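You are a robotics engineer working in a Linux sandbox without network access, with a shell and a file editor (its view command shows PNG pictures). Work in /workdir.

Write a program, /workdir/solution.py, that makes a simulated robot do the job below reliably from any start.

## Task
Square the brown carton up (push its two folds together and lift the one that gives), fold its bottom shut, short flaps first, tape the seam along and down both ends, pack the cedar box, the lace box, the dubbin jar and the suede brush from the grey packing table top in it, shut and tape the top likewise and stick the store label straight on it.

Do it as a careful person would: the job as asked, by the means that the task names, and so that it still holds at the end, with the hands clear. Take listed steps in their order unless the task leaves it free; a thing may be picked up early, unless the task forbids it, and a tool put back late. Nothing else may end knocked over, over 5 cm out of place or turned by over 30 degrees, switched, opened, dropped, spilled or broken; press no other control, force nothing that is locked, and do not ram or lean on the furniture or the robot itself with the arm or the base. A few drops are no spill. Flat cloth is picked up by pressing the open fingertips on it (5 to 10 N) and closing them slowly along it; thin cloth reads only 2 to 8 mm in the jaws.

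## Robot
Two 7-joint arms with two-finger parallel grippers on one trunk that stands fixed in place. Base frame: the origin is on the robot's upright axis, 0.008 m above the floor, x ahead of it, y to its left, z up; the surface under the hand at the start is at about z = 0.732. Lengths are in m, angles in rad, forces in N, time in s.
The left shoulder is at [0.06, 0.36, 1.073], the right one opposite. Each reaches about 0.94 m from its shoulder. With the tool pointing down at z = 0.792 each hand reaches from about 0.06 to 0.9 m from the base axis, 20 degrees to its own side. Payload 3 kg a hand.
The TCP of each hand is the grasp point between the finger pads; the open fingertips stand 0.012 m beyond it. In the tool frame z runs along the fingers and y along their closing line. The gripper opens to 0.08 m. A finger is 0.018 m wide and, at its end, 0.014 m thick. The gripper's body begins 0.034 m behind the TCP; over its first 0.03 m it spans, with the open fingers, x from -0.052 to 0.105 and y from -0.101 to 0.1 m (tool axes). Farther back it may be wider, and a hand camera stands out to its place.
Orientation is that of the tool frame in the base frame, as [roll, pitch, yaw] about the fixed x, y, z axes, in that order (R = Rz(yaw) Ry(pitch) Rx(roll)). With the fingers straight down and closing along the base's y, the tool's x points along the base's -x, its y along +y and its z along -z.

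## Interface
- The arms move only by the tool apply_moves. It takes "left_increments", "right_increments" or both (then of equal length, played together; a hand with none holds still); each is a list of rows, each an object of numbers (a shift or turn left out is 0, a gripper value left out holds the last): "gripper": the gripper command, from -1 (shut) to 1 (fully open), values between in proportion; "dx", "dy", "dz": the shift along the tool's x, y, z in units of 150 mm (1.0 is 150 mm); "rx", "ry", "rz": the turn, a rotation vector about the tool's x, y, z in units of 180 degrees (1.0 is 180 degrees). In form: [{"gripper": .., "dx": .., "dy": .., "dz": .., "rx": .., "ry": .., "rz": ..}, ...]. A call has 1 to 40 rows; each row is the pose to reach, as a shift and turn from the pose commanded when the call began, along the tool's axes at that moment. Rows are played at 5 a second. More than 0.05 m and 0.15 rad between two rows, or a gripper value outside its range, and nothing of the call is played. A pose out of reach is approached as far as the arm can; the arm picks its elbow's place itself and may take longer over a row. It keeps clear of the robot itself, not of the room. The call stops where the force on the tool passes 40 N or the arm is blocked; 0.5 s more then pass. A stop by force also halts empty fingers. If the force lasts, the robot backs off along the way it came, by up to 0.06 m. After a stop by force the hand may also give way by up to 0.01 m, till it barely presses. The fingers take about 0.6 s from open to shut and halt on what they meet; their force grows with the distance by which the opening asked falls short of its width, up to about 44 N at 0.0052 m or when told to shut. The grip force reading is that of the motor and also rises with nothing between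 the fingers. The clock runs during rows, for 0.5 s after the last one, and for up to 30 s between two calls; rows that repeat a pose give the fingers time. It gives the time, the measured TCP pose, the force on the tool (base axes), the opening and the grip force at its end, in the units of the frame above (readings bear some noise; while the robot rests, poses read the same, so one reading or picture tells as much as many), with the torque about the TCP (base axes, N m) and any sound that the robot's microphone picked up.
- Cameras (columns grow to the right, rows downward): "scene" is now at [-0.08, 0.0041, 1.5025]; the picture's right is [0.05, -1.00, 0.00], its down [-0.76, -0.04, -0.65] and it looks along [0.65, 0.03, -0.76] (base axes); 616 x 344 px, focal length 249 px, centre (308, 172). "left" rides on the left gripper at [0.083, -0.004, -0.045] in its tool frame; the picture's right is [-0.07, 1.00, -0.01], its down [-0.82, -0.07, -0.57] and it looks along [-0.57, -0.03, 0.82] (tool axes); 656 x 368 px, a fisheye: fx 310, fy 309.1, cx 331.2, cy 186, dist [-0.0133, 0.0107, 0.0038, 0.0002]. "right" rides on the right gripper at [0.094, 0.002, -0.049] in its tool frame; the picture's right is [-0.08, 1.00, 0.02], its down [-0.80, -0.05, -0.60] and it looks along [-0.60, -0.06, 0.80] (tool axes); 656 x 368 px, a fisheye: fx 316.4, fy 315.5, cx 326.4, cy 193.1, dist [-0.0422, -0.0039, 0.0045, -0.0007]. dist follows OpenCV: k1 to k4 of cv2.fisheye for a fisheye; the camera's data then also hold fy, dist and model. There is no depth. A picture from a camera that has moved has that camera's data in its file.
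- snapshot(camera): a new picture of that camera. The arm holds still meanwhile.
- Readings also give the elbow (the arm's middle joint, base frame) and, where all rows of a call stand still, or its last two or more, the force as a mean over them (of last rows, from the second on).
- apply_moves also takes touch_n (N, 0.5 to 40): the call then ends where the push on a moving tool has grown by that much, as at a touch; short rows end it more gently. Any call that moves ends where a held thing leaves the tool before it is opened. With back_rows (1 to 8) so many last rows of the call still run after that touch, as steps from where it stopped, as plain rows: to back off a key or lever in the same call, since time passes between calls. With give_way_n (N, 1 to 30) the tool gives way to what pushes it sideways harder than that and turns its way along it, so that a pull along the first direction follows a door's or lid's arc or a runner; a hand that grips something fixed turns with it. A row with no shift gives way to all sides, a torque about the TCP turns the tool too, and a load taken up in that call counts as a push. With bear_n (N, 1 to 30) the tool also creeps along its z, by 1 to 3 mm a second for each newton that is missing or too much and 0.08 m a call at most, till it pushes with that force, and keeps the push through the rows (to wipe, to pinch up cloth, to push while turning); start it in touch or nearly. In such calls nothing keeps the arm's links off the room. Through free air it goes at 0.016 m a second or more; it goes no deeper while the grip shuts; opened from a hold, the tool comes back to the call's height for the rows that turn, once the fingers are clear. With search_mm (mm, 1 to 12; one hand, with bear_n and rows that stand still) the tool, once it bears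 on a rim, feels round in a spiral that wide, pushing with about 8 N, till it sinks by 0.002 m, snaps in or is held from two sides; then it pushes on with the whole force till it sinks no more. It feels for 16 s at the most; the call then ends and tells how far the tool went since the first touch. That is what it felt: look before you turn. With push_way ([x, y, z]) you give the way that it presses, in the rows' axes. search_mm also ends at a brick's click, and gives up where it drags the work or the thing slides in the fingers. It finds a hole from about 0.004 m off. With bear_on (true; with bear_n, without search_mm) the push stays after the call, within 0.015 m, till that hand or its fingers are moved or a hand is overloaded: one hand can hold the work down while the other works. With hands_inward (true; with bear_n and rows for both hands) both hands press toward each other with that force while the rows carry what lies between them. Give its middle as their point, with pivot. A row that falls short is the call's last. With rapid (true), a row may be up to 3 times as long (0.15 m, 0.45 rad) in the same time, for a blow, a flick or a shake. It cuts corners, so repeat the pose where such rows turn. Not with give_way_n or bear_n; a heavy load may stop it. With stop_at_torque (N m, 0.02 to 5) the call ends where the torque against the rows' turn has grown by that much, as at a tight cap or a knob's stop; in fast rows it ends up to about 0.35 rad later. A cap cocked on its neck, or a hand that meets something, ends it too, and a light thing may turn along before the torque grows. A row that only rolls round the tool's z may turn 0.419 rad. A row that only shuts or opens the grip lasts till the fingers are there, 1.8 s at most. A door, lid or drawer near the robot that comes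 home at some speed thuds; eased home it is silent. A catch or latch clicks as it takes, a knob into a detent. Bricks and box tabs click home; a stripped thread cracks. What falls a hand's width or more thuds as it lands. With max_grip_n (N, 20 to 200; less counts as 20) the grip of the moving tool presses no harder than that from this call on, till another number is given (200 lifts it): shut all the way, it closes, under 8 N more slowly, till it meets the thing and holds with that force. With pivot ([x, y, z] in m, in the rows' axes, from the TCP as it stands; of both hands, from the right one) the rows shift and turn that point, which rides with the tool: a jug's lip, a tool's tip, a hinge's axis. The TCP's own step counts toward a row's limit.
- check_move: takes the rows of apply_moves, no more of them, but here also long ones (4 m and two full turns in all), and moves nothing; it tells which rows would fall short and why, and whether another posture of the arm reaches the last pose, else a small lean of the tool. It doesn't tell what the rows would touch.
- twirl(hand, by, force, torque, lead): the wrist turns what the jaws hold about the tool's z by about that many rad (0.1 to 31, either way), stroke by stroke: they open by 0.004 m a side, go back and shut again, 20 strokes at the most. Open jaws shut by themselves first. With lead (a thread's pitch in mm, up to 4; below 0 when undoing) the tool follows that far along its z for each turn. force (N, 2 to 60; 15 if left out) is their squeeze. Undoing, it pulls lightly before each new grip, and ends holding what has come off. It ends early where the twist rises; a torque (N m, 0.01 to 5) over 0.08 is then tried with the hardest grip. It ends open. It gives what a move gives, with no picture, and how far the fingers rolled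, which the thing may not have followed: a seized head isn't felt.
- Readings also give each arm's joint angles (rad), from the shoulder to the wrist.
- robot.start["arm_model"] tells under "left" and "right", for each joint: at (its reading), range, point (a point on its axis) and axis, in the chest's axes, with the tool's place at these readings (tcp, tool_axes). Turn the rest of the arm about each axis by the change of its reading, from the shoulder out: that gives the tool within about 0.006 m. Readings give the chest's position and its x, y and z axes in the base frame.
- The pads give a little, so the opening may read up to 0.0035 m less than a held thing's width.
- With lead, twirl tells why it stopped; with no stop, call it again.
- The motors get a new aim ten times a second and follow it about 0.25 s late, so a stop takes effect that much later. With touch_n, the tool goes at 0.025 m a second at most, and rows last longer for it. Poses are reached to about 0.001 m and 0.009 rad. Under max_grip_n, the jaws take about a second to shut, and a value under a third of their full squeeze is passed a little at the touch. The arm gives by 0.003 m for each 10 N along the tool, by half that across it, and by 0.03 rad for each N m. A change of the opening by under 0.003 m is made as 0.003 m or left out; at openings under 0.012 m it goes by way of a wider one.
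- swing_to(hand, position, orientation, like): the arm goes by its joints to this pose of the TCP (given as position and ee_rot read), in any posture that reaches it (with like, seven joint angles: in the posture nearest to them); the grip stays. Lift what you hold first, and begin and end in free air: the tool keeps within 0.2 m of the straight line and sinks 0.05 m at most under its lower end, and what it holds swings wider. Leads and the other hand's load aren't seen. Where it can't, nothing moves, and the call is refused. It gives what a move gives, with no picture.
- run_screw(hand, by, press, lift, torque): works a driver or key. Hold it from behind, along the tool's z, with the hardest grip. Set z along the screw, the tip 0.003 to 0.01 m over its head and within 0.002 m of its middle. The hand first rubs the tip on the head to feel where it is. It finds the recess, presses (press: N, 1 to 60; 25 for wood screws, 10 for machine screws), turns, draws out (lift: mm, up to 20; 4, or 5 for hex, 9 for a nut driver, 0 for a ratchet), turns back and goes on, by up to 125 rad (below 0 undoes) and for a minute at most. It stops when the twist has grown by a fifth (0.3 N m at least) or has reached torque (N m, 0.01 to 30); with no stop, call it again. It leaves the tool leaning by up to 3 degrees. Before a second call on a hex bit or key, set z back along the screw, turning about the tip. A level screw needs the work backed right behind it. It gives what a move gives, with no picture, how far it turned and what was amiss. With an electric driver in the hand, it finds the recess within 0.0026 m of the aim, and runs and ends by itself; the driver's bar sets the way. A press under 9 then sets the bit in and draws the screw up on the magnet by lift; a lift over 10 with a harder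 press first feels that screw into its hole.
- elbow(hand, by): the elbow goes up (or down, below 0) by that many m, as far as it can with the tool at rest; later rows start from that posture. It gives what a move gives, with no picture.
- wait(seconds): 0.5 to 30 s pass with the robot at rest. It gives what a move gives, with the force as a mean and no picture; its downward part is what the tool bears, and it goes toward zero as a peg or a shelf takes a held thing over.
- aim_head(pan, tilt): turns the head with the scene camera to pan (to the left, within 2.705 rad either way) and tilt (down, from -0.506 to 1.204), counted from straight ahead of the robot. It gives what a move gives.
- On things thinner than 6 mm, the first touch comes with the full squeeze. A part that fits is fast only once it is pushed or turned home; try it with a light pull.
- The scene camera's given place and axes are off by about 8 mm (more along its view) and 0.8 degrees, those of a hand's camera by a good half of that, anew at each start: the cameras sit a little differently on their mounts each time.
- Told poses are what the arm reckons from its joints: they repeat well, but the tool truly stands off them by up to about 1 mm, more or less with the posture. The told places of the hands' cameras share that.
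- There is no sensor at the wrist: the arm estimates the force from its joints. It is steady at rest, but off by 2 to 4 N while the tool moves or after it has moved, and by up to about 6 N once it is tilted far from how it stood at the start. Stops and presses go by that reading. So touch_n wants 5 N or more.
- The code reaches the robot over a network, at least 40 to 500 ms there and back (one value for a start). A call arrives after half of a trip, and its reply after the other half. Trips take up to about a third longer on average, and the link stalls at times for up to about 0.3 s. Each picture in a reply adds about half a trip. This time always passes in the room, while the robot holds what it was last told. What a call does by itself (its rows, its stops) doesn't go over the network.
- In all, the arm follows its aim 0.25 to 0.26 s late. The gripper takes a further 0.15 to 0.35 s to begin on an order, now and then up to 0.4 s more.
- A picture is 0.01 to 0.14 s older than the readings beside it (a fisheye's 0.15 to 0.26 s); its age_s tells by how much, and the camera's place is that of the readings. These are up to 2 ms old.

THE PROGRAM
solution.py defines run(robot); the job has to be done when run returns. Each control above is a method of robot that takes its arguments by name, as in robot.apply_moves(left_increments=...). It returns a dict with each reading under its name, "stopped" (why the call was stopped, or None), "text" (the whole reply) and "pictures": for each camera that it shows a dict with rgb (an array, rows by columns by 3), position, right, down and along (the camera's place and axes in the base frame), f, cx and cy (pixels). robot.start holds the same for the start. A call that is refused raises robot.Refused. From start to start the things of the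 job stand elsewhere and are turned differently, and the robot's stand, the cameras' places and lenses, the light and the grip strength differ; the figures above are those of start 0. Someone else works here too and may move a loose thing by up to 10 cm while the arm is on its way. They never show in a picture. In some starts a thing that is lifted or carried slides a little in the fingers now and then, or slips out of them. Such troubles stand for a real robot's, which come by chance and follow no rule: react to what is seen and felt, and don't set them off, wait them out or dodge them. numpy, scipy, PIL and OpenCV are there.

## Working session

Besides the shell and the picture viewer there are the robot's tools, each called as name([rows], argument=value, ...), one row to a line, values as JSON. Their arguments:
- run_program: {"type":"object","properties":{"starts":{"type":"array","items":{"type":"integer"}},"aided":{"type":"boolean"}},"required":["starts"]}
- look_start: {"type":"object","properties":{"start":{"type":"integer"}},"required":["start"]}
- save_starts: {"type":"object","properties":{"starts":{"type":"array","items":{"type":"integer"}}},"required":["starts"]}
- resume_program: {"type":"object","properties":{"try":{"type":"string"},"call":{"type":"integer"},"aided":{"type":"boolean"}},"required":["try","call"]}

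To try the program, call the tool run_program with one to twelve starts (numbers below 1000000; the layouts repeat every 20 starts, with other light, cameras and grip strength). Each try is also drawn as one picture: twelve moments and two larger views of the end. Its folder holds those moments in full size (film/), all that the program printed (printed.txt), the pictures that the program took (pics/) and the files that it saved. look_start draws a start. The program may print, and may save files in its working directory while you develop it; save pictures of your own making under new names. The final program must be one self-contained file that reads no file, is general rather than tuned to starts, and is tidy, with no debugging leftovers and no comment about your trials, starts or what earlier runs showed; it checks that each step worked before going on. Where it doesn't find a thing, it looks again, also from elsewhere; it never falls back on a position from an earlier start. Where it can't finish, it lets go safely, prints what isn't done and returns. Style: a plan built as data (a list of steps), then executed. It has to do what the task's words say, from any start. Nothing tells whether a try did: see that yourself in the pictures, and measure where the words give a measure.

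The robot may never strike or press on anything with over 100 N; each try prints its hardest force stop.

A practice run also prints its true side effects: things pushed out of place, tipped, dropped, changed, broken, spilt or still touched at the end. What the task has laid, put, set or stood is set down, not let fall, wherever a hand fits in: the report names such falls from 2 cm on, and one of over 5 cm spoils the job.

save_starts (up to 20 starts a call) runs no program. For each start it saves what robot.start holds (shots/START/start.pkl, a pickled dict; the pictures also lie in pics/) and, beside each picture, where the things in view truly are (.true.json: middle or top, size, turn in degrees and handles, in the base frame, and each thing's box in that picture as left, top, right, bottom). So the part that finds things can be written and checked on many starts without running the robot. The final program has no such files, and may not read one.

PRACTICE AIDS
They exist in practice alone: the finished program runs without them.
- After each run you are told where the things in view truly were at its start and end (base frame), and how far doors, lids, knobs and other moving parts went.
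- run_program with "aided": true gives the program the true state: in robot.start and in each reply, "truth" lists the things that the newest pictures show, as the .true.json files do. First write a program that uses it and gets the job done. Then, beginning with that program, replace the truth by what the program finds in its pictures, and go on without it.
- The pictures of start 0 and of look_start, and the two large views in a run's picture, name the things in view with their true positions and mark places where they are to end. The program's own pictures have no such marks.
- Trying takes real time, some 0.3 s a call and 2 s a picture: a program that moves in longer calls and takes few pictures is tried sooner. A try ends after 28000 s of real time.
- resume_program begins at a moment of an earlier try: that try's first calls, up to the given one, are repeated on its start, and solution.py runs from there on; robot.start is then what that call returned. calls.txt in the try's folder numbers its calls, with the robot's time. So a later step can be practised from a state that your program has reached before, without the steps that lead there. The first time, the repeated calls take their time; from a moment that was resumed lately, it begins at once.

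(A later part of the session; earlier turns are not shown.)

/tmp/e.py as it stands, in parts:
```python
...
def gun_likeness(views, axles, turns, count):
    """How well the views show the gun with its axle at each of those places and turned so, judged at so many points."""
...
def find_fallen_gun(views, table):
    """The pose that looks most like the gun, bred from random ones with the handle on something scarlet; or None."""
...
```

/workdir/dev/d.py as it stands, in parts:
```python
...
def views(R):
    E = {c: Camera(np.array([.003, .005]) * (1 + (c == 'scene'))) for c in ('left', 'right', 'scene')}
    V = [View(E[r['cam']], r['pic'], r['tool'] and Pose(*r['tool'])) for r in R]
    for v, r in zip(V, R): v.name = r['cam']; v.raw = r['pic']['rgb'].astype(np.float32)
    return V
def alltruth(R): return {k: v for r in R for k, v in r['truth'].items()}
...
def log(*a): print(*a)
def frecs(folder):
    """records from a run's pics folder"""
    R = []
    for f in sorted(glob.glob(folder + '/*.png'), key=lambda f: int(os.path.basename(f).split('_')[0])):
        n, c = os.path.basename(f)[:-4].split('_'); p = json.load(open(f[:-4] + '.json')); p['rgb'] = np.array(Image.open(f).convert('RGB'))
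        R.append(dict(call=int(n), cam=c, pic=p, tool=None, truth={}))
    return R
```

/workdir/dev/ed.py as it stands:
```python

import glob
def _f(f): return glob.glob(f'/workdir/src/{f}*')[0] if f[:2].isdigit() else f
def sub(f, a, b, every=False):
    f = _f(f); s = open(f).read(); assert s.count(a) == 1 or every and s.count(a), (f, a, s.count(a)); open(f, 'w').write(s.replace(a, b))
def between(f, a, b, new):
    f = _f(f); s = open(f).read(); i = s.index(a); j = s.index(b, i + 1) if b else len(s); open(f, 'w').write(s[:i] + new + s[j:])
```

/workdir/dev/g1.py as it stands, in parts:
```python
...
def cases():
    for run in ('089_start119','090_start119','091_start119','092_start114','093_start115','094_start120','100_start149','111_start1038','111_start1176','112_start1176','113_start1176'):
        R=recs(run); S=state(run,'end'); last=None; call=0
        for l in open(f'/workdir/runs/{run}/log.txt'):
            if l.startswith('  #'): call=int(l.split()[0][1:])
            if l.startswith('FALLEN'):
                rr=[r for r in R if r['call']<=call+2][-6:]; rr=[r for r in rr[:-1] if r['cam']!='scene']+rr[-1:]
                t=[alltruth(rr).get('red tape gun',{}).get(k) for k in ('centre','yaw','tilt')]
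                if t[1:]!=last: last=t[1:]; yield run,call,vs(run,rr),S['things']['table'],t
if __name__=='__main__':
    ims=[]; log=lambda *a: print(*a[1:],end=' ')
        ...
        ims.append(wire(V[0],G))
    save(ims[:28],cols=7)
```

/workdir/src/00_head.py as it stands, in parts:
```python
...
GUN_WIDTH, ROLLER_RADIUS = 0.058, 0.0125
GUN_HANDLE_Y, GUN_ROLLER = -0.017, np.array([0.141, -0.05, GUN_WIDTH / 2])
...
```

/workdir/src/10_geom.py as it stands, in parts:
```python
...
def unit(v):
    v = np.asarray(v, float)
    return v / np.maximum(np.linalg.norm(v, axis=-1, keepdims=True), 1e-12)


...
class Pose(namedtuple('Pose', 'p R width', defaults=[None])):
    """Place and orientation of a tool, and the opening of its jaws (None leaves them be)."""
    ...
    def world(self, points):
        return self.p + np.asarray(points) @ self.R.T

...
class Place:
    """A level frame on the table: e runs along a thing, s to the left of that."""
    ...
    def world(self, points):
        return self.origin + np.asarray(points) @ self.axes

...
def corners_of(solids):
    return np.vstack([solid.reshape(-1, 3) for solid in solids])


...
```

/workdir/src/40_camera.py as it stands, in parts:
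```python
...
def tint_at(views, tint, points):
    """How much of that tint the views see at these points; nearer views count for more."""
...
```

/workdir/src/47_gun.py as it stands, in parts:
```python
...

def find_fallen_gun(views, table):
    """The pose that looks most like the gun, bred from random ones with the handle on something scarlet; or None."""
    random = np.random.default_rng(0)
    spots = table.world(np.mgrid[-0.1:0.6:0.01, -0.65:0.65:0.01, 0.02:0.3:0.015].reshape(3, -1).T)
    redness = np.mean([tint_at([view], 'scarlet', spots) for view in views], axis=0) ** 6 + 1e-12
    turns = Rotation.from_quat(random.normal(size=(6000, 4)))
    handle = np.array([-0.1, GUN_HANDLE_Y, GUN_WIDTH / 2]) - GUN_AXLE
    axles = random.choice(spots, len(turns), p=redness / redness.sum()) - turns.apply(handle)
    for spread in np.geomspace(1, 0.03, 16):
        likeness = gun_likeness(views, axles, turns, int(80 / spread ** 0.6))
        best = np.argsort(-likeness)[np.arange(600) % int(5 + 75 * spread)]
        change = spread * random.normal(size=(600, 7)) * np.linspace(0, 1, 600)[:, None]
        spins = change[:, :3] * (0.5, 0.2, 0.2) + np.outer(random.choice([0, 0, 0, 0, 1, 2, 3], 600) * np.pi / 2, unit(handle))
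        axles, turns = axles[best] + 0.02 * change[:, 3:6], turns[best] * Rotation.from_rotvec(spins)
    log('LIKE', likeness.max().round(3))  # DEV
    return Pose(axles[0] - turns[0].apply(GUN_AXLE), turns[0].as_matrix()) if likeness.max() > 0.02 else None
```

View /tmp/a.png

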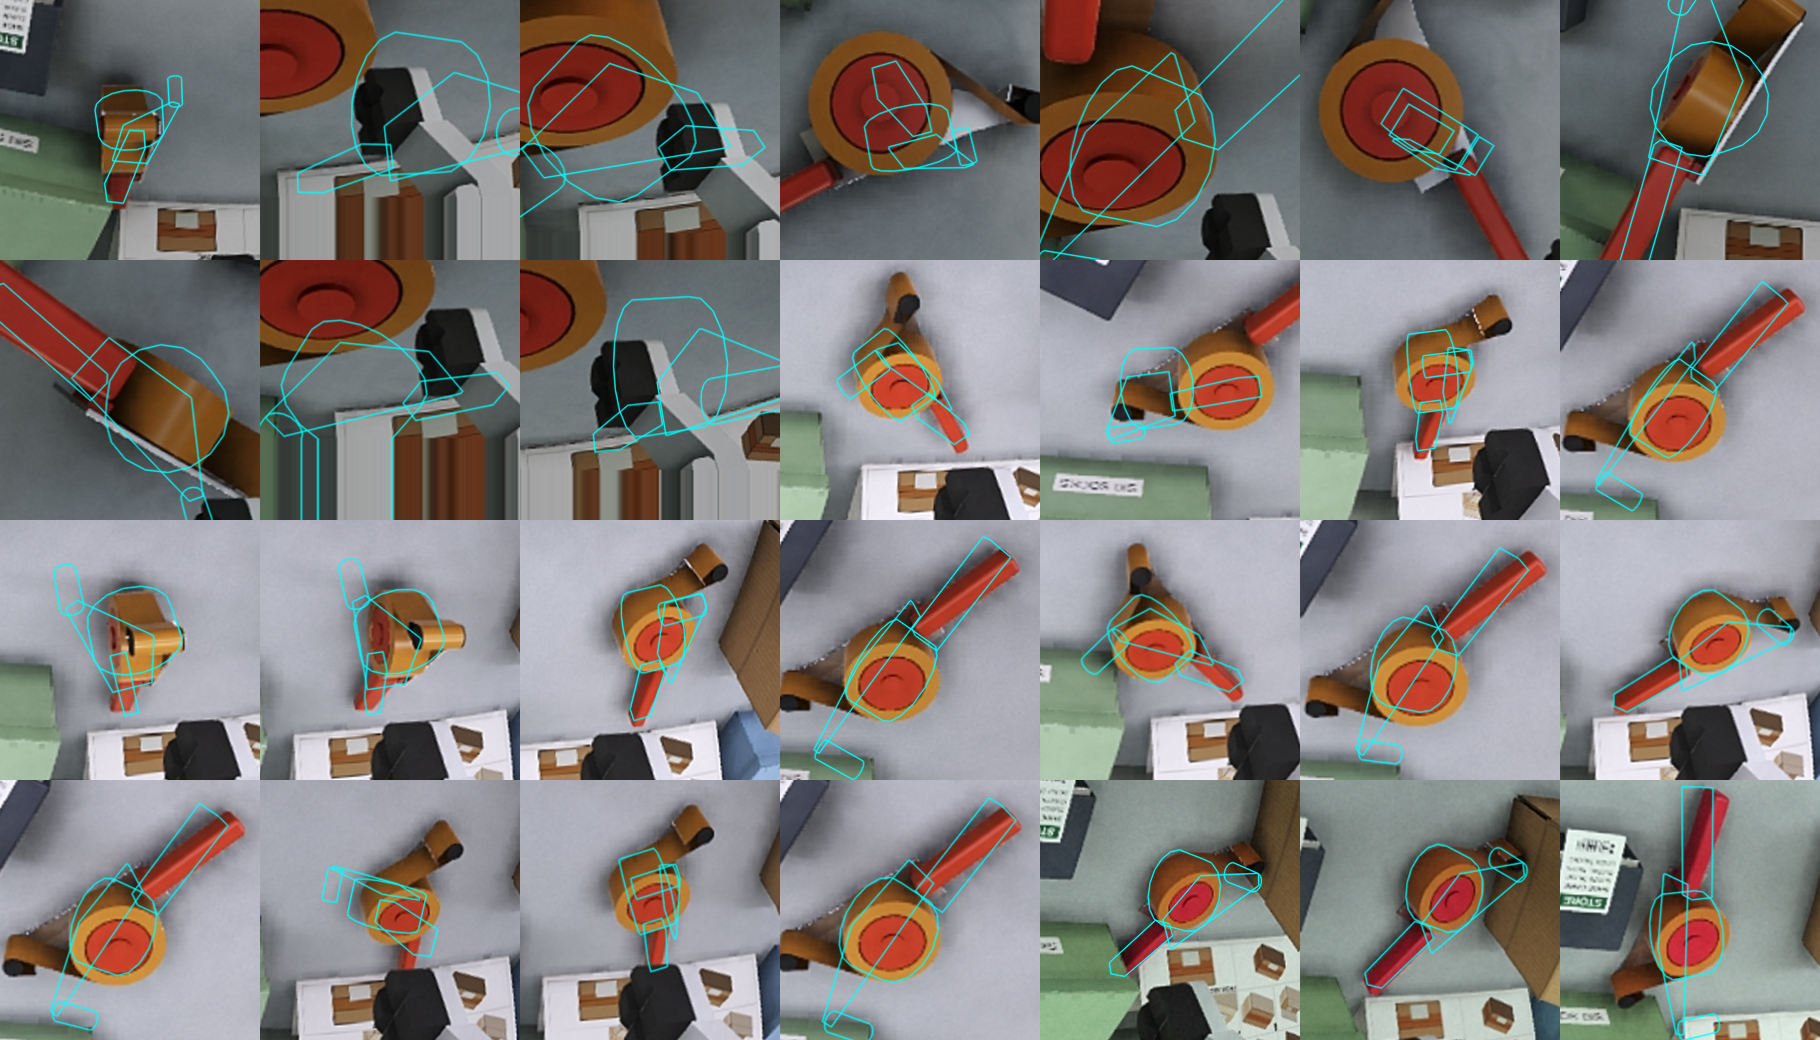

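```bash
cd /workdir && python3 - <<'EOF'
exec(open('dev/ed.py').read())
between('47', 'def find_fallen_gun', None, '''def find_fallen_gun(views, table):
    """The pose that looks most like the gun, bred from random ones with the handle on something scarlet; or None."""
    random, brood = np.random.default_rng(0), 600
    spots = table.world(np.mgrid[-0.1:0.6:0.01, -0.65:0.65:0.01, 0.02:0.3:0.015].reshape(3, -1).T)
    redness = np.mean([tint_at([view], 'scarlet', spots) for view in views], axis=0) ** 6 + 1e-12
    handle = np.array([-0.1, GUN_HANDLE_Y, GUN_WIDTH / 2]) - GUN_AXLE
    turns = Rotation.from_quat(random.normal(size=(10 * brood, 4)))
    axles = random.choice(spots, len(turns), p=redness / redness.sum()) - turns.apply(handle)
    likeness = gun_likeness(views, axles, turns, 80)
    for spread in np.geomspace(1, 0.05, 20):
        parents = np.argsort(-likeness)[np.arange(brood) % int(80 * spread)]
        change = random.normal(size=(brood, 6)) * np.linspace(0, spread, brood)[:, None]
        quarter_turns = np.outer(random.integers(1, 4, brood) * (np.arange(brood) % 5 == 4), np.pi / 2 * unit(handle))
        axles = axles[parents] + 0.02 * change[:, :3]
        turns = turns[parents] * Rotation.from_rotvec(change[:, 3:] * (0.6, 0.2, 0.2) + quarter_turns)
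        likeness = gun_likeness(views, axles, turns, int(100 / spread ** 0.6))
    log('LIKE', likeness.max().round(3))  # DEV
    axle, R = axles[likeness.argmax()], turns[likeness.argmax()].as_matrix()
    return Pose(axle - R @ GUN_AXLE, R) if likeness.max() > 0.02 else None


''')
sub('dev/g1.py', "                t=[alltruth", "                tc=lambda r: r['truth'].get('red tape gun',{}).get('centre'); rr=[r for r in rr if r['call']>rr[-1]['call']-10 and tc(r) in (None,alltruth(rr).get('red tape gun',{}).get('centre'))]\n                t=[alltruth")
sub('dev/g1.py', "if __name__", '''    for k,calls in ((158,[540]),(159,[276,360]),(162,[521,559,584,985,1047])):
        R=frecs(f'/workdir/data/pics115/{k}'); 
        for call in calls:
            rr=[r for r in R if r['call']<=call][-6:]; rr=[r for r in rr if r['cam']!='scene']+[r for r in rr if r['cam']=='scene'][-1:]
            yield str(k),call,views(R[3:6]+rr)[3:],Place((.3,0,{158:.732,159:.731,162:.746}[k]),0),[None]*3
if __name__''')
sub('dev/g1.py', "ims[:28]", "ims[:7]+ims[-21:]")
sub('dev/g1.py', "'090_start119','091_start119',", "")
EOF
timeout 550 python3 dev/g1.py
```

```text
0.031 0 089 192 3s [ 11.   7. -24.] 28 83 [-174.0, 90]
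0.109 1 092 202 3s [ 2. -2. -7.] -143 1 [-142.0, 0]
0.029 2 092 221 3s [ 84. -88. -64.] -64 68 [-44.0, 0]
0.115 3 092 256 3s [ 3. -1. -7.] 180 2 [178.0, 0]
0.088 4 092 288 3s [  7.  -6. -24.] -40 12 [-45.0, 0]
0.035 5 092 322 3s [-4. -2. -6.] -168 89 [-171.0, 90]
0.05 6 092 338 3s [ 3.  4. -6.] -174 92 [-176.0, 90]
0.121 7 092 354 3s [ 2.  1. -7.] -173 1 [-175.0, 0]
0.029 8 092 373 3s [ 80. -89. -59.] -61 68 [-45.0, 0]
0.117 9 092 408 3s [  5.  -3. -10.] -135 4 [-134.0, 0]
0.117 10 092 427 3s [-0.  0. -3.] -43 4 [-44.0, 0]
0.135 11 092 461 3s [ 1. -0. -6.] 140 1 [139.0, 0]
0.026 12 092 480 3s [ 91. -86. -66.] -60 68 [-44.0, 0]
0.11 13 092 515 3s [ 2.  1. -8.] -165 1 [-167.0, 0]
0.114 14 092 528 3s [ 3.  2. -7.] -165 1 [-166.0, 0]
0.118 15 092 547 3s [ 1. -2. -7.] -42 2 [-45.0, 0]
-0.011 093_start115 183 none [None, None, None]
0.115 16 094 201 3s [ 2.  2. -5.] 150 3 [148.0, 0]
0.132 17 094 227 3s [ 2.  3. -6.] 151 3 [149.0, 0]
0.117 18 094 247 3s [ 4.  1. -5.] -7 1 [-9.0, 0]
0.011 100_start149 188 none [[0.512, -0.375, 0.762], -27.0, 0]
0.141 19 111 518 3s None -4 2 [None, None]
0.099 20 111 162 3s None 105 3 [None, None]
0.097 21 112 162 3s None 106 2 [None, None]
0.1 22 113 162 3s None 107 3 [None, None]
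0.108 23 158 540 3s None 159 3 [None, None]
0.017 159 276 none [None, None, None]
0.016 159 360 none [None, None, None]
0.017 162 521 none [None, None, None]
0.044 24 162 559 3s None 168 176 [None, None]
0.035 25 162 584 3s None 166 169 [None, None]
0.002 162 985 none [None, None, None]
-0.003 162 1047 none [None, None, None]
```

View /tmp/a.png

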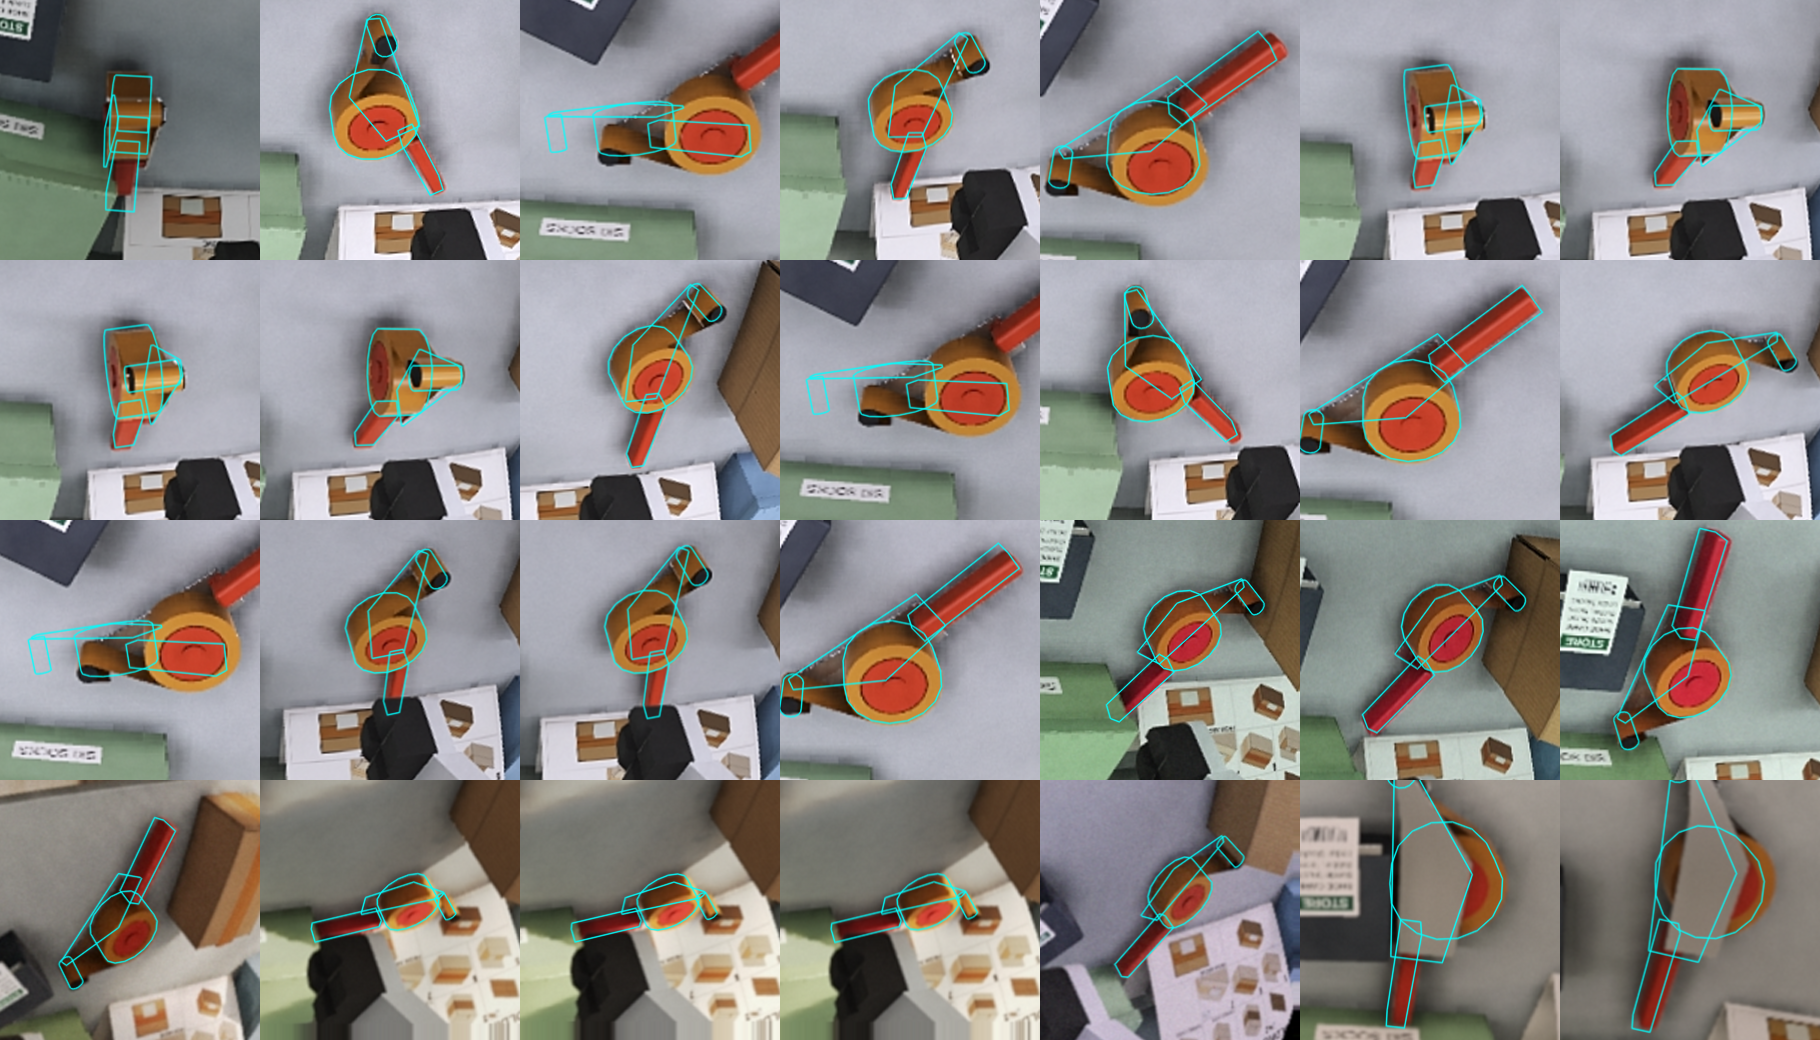

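```bash
cd /workdir && python3 - <<'EOF'
exec(open('dev/ed.py').read())
between('47', 'def find_fallen_gun', None, '''def find_fallen_gun(views, table):
    """The pose that looks most like the gun, bred from random ones with the handle on something scarlet; or None."""
    random, brood, corners = np.random.default_rng(0), 600, corners_of(GUN_PARTS) - GUN_AXLE
    handle = np.array([-0.1, GUN_HANDLE_Y, GUN_WIDTH / 2]) - GUN_AXLE

    def above_table(axles, turns):
        sunk = table.origin[2] - axles[:, 2] - (turns.as_matrix()[:, 2] @ corners.T).min(1)
        return axles + np.outer(np.maximum(sunk, 0), Z), turns

    spots = table.world(np.mgrid[-0.1:0.6:0.01, -0.65:0.65:0.01, 0.02:0.3:0.015].reshape(3, -1).T)
    redness = np.mean([tint_at([view], 'scarlet', spots) for view in views], axis=0) ** 6 + 1e-12
    turns = Rotation.from_euler('xyz', random.normal(size=(12 * brood, 3)) * (9, 0.4, 9))
    axles, turns = above_table(random.choice(spots, len(turns), p=redness / redness.sum()) - turns.apply(handle), turns)
    likeness = gun_likeness(views, axles, turns, 100)
    for spread in np.geomspace(1, 0.05, 20):
        parents = np.argsort(-likeness)[np.arange(brood) % int(120 * spread)]
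        change = random.normal(size=(brood, 6)) * np.linspace(0, spread, brood)[:, None]
        quarter_turns = np.outer(random.integers(1, 4, brood) * (np.arange(brood) % 5 == 4), np.pi / 2 * unit(handle))
        axles, turns = above_table(axles[parents] + 0.02 * change[:, :3], turns[parents]
                                   * Rotation.from_rotvec(change[:, 3:] * (0.6, 0.2, 0.2) + quarter_turns))
        likeness = gun_likeness(views, axles, turns, int(150 / spread ** 0.5))
    log('LIKE', likeness.max().round(3))  # DEV
    axle, R = axles[likeness.argmax()], turns[likeness.argmax()].as_matrix()
    return Pose(axle - R @ GUN_AXLE, R) if likeness.max() > 0.01 else None


''')
sub('dev/g1.py', "ims[:7]+ims[-21:]", "ims[:3]+ims[-11:]")
sub('dev/g1.py', "[276,360]", "[273,360]")
sub('dev/g1.py', "[r for r in R if r['call']<=call][-6:]", "[r for r in R if call-9<r['call']<=call][-6:]")
EOF
timeout 550 python3 dev/g1.py
```

```text
0.039 0 089 192 4s [-5. -1. 12.] -172 92 [-174.0, 90]
0.105 1 092 202 4s [-0. -3. -4.] -144 2 [-142.0, 0]
0.114 2 092 221 4s [-2. -1. -4.] -42 1 [-44.0, 0]
0.111 3 092 256 4s [ 0. -1. -4.] 180 1 [178.0, 0]
0.112 4 092 288 4s [-2. -0.  1.] -43 3 [-45.0, 0]
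0.033 5 092 322 4s [-15.  -3.  13.] -169 91 [-171.0, 90]
0.048 6 092 338 4s [-5. -1.  4.] -176 92 [-176.0, 90]
0.119 7 092 354 4s [ 1.  0. -4.] -173 0 [-175.0, 0]
0.115 8 092 373 4s [ 1. -1. -4.] -42 0 [-45.0, 0]
0.114 9 092 408 4s [-0. -3. -4.] -135 2 [-134.0, 0]
0.113 10 092 427 4s [-2.  0.  0.] -43 3 [-44.0, 0]
0.133 11 092 461 4s [ 1. -1. -4.] 140 0 [139.0, 0]
0.113 12 092 480 4s [ 1. -1. -4.] -42 0 [-44.0, 0]
0.107 13 092 515 4s [-1. -0. -4.] -165 2 [-167.0, 0]
0.111 14 092 528 4s [ 0.  1. -4.] -165 1 [-166.0, 0]
0.113 15 092 547 4s [-0. -2. -4.] -43 0 [-45.0, 0]
-0.01 093_start115 183 none [None, None, None]
0.113 16 094 201 4s [ 2.  1. -3.] 150 1 [148.0, 0]
0.129 17 094 227 4s [ 0.  2. -3.] 151 3 [149.0, 0]
0.114 18 094 247 4s [ 3.  0. -4.] -7 1 [-9.0, 0]
0.008 100_start149 188 none [[0.512, -0.375, 0.762], -27.0, 0]
0.136 19 111 518 4s None -5 0 [None, None]
0.091 20 111 162 4s None 109 2 [None, None]
0.089 21 112 162 4s None 109 2 [None, None]
0.093 22 113 162 4s None 108 2 [None, None]
0.105 23 158 540 4s None 161 3 [None, None]
0.01 159 273 none [None, None, None]
0.045 24 159 360 3s None -168 92 [None, None]
0.074 25 162 521 4s None -22 3 [None, None]
0.044 26 162 559 4s None 168 176 [None, None]
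0.037 27 162 584 4s None 165 170 [None, None]
0.001 162 985 none [None, None, None]
-0.002 162 1047 none [None, None, None]
```

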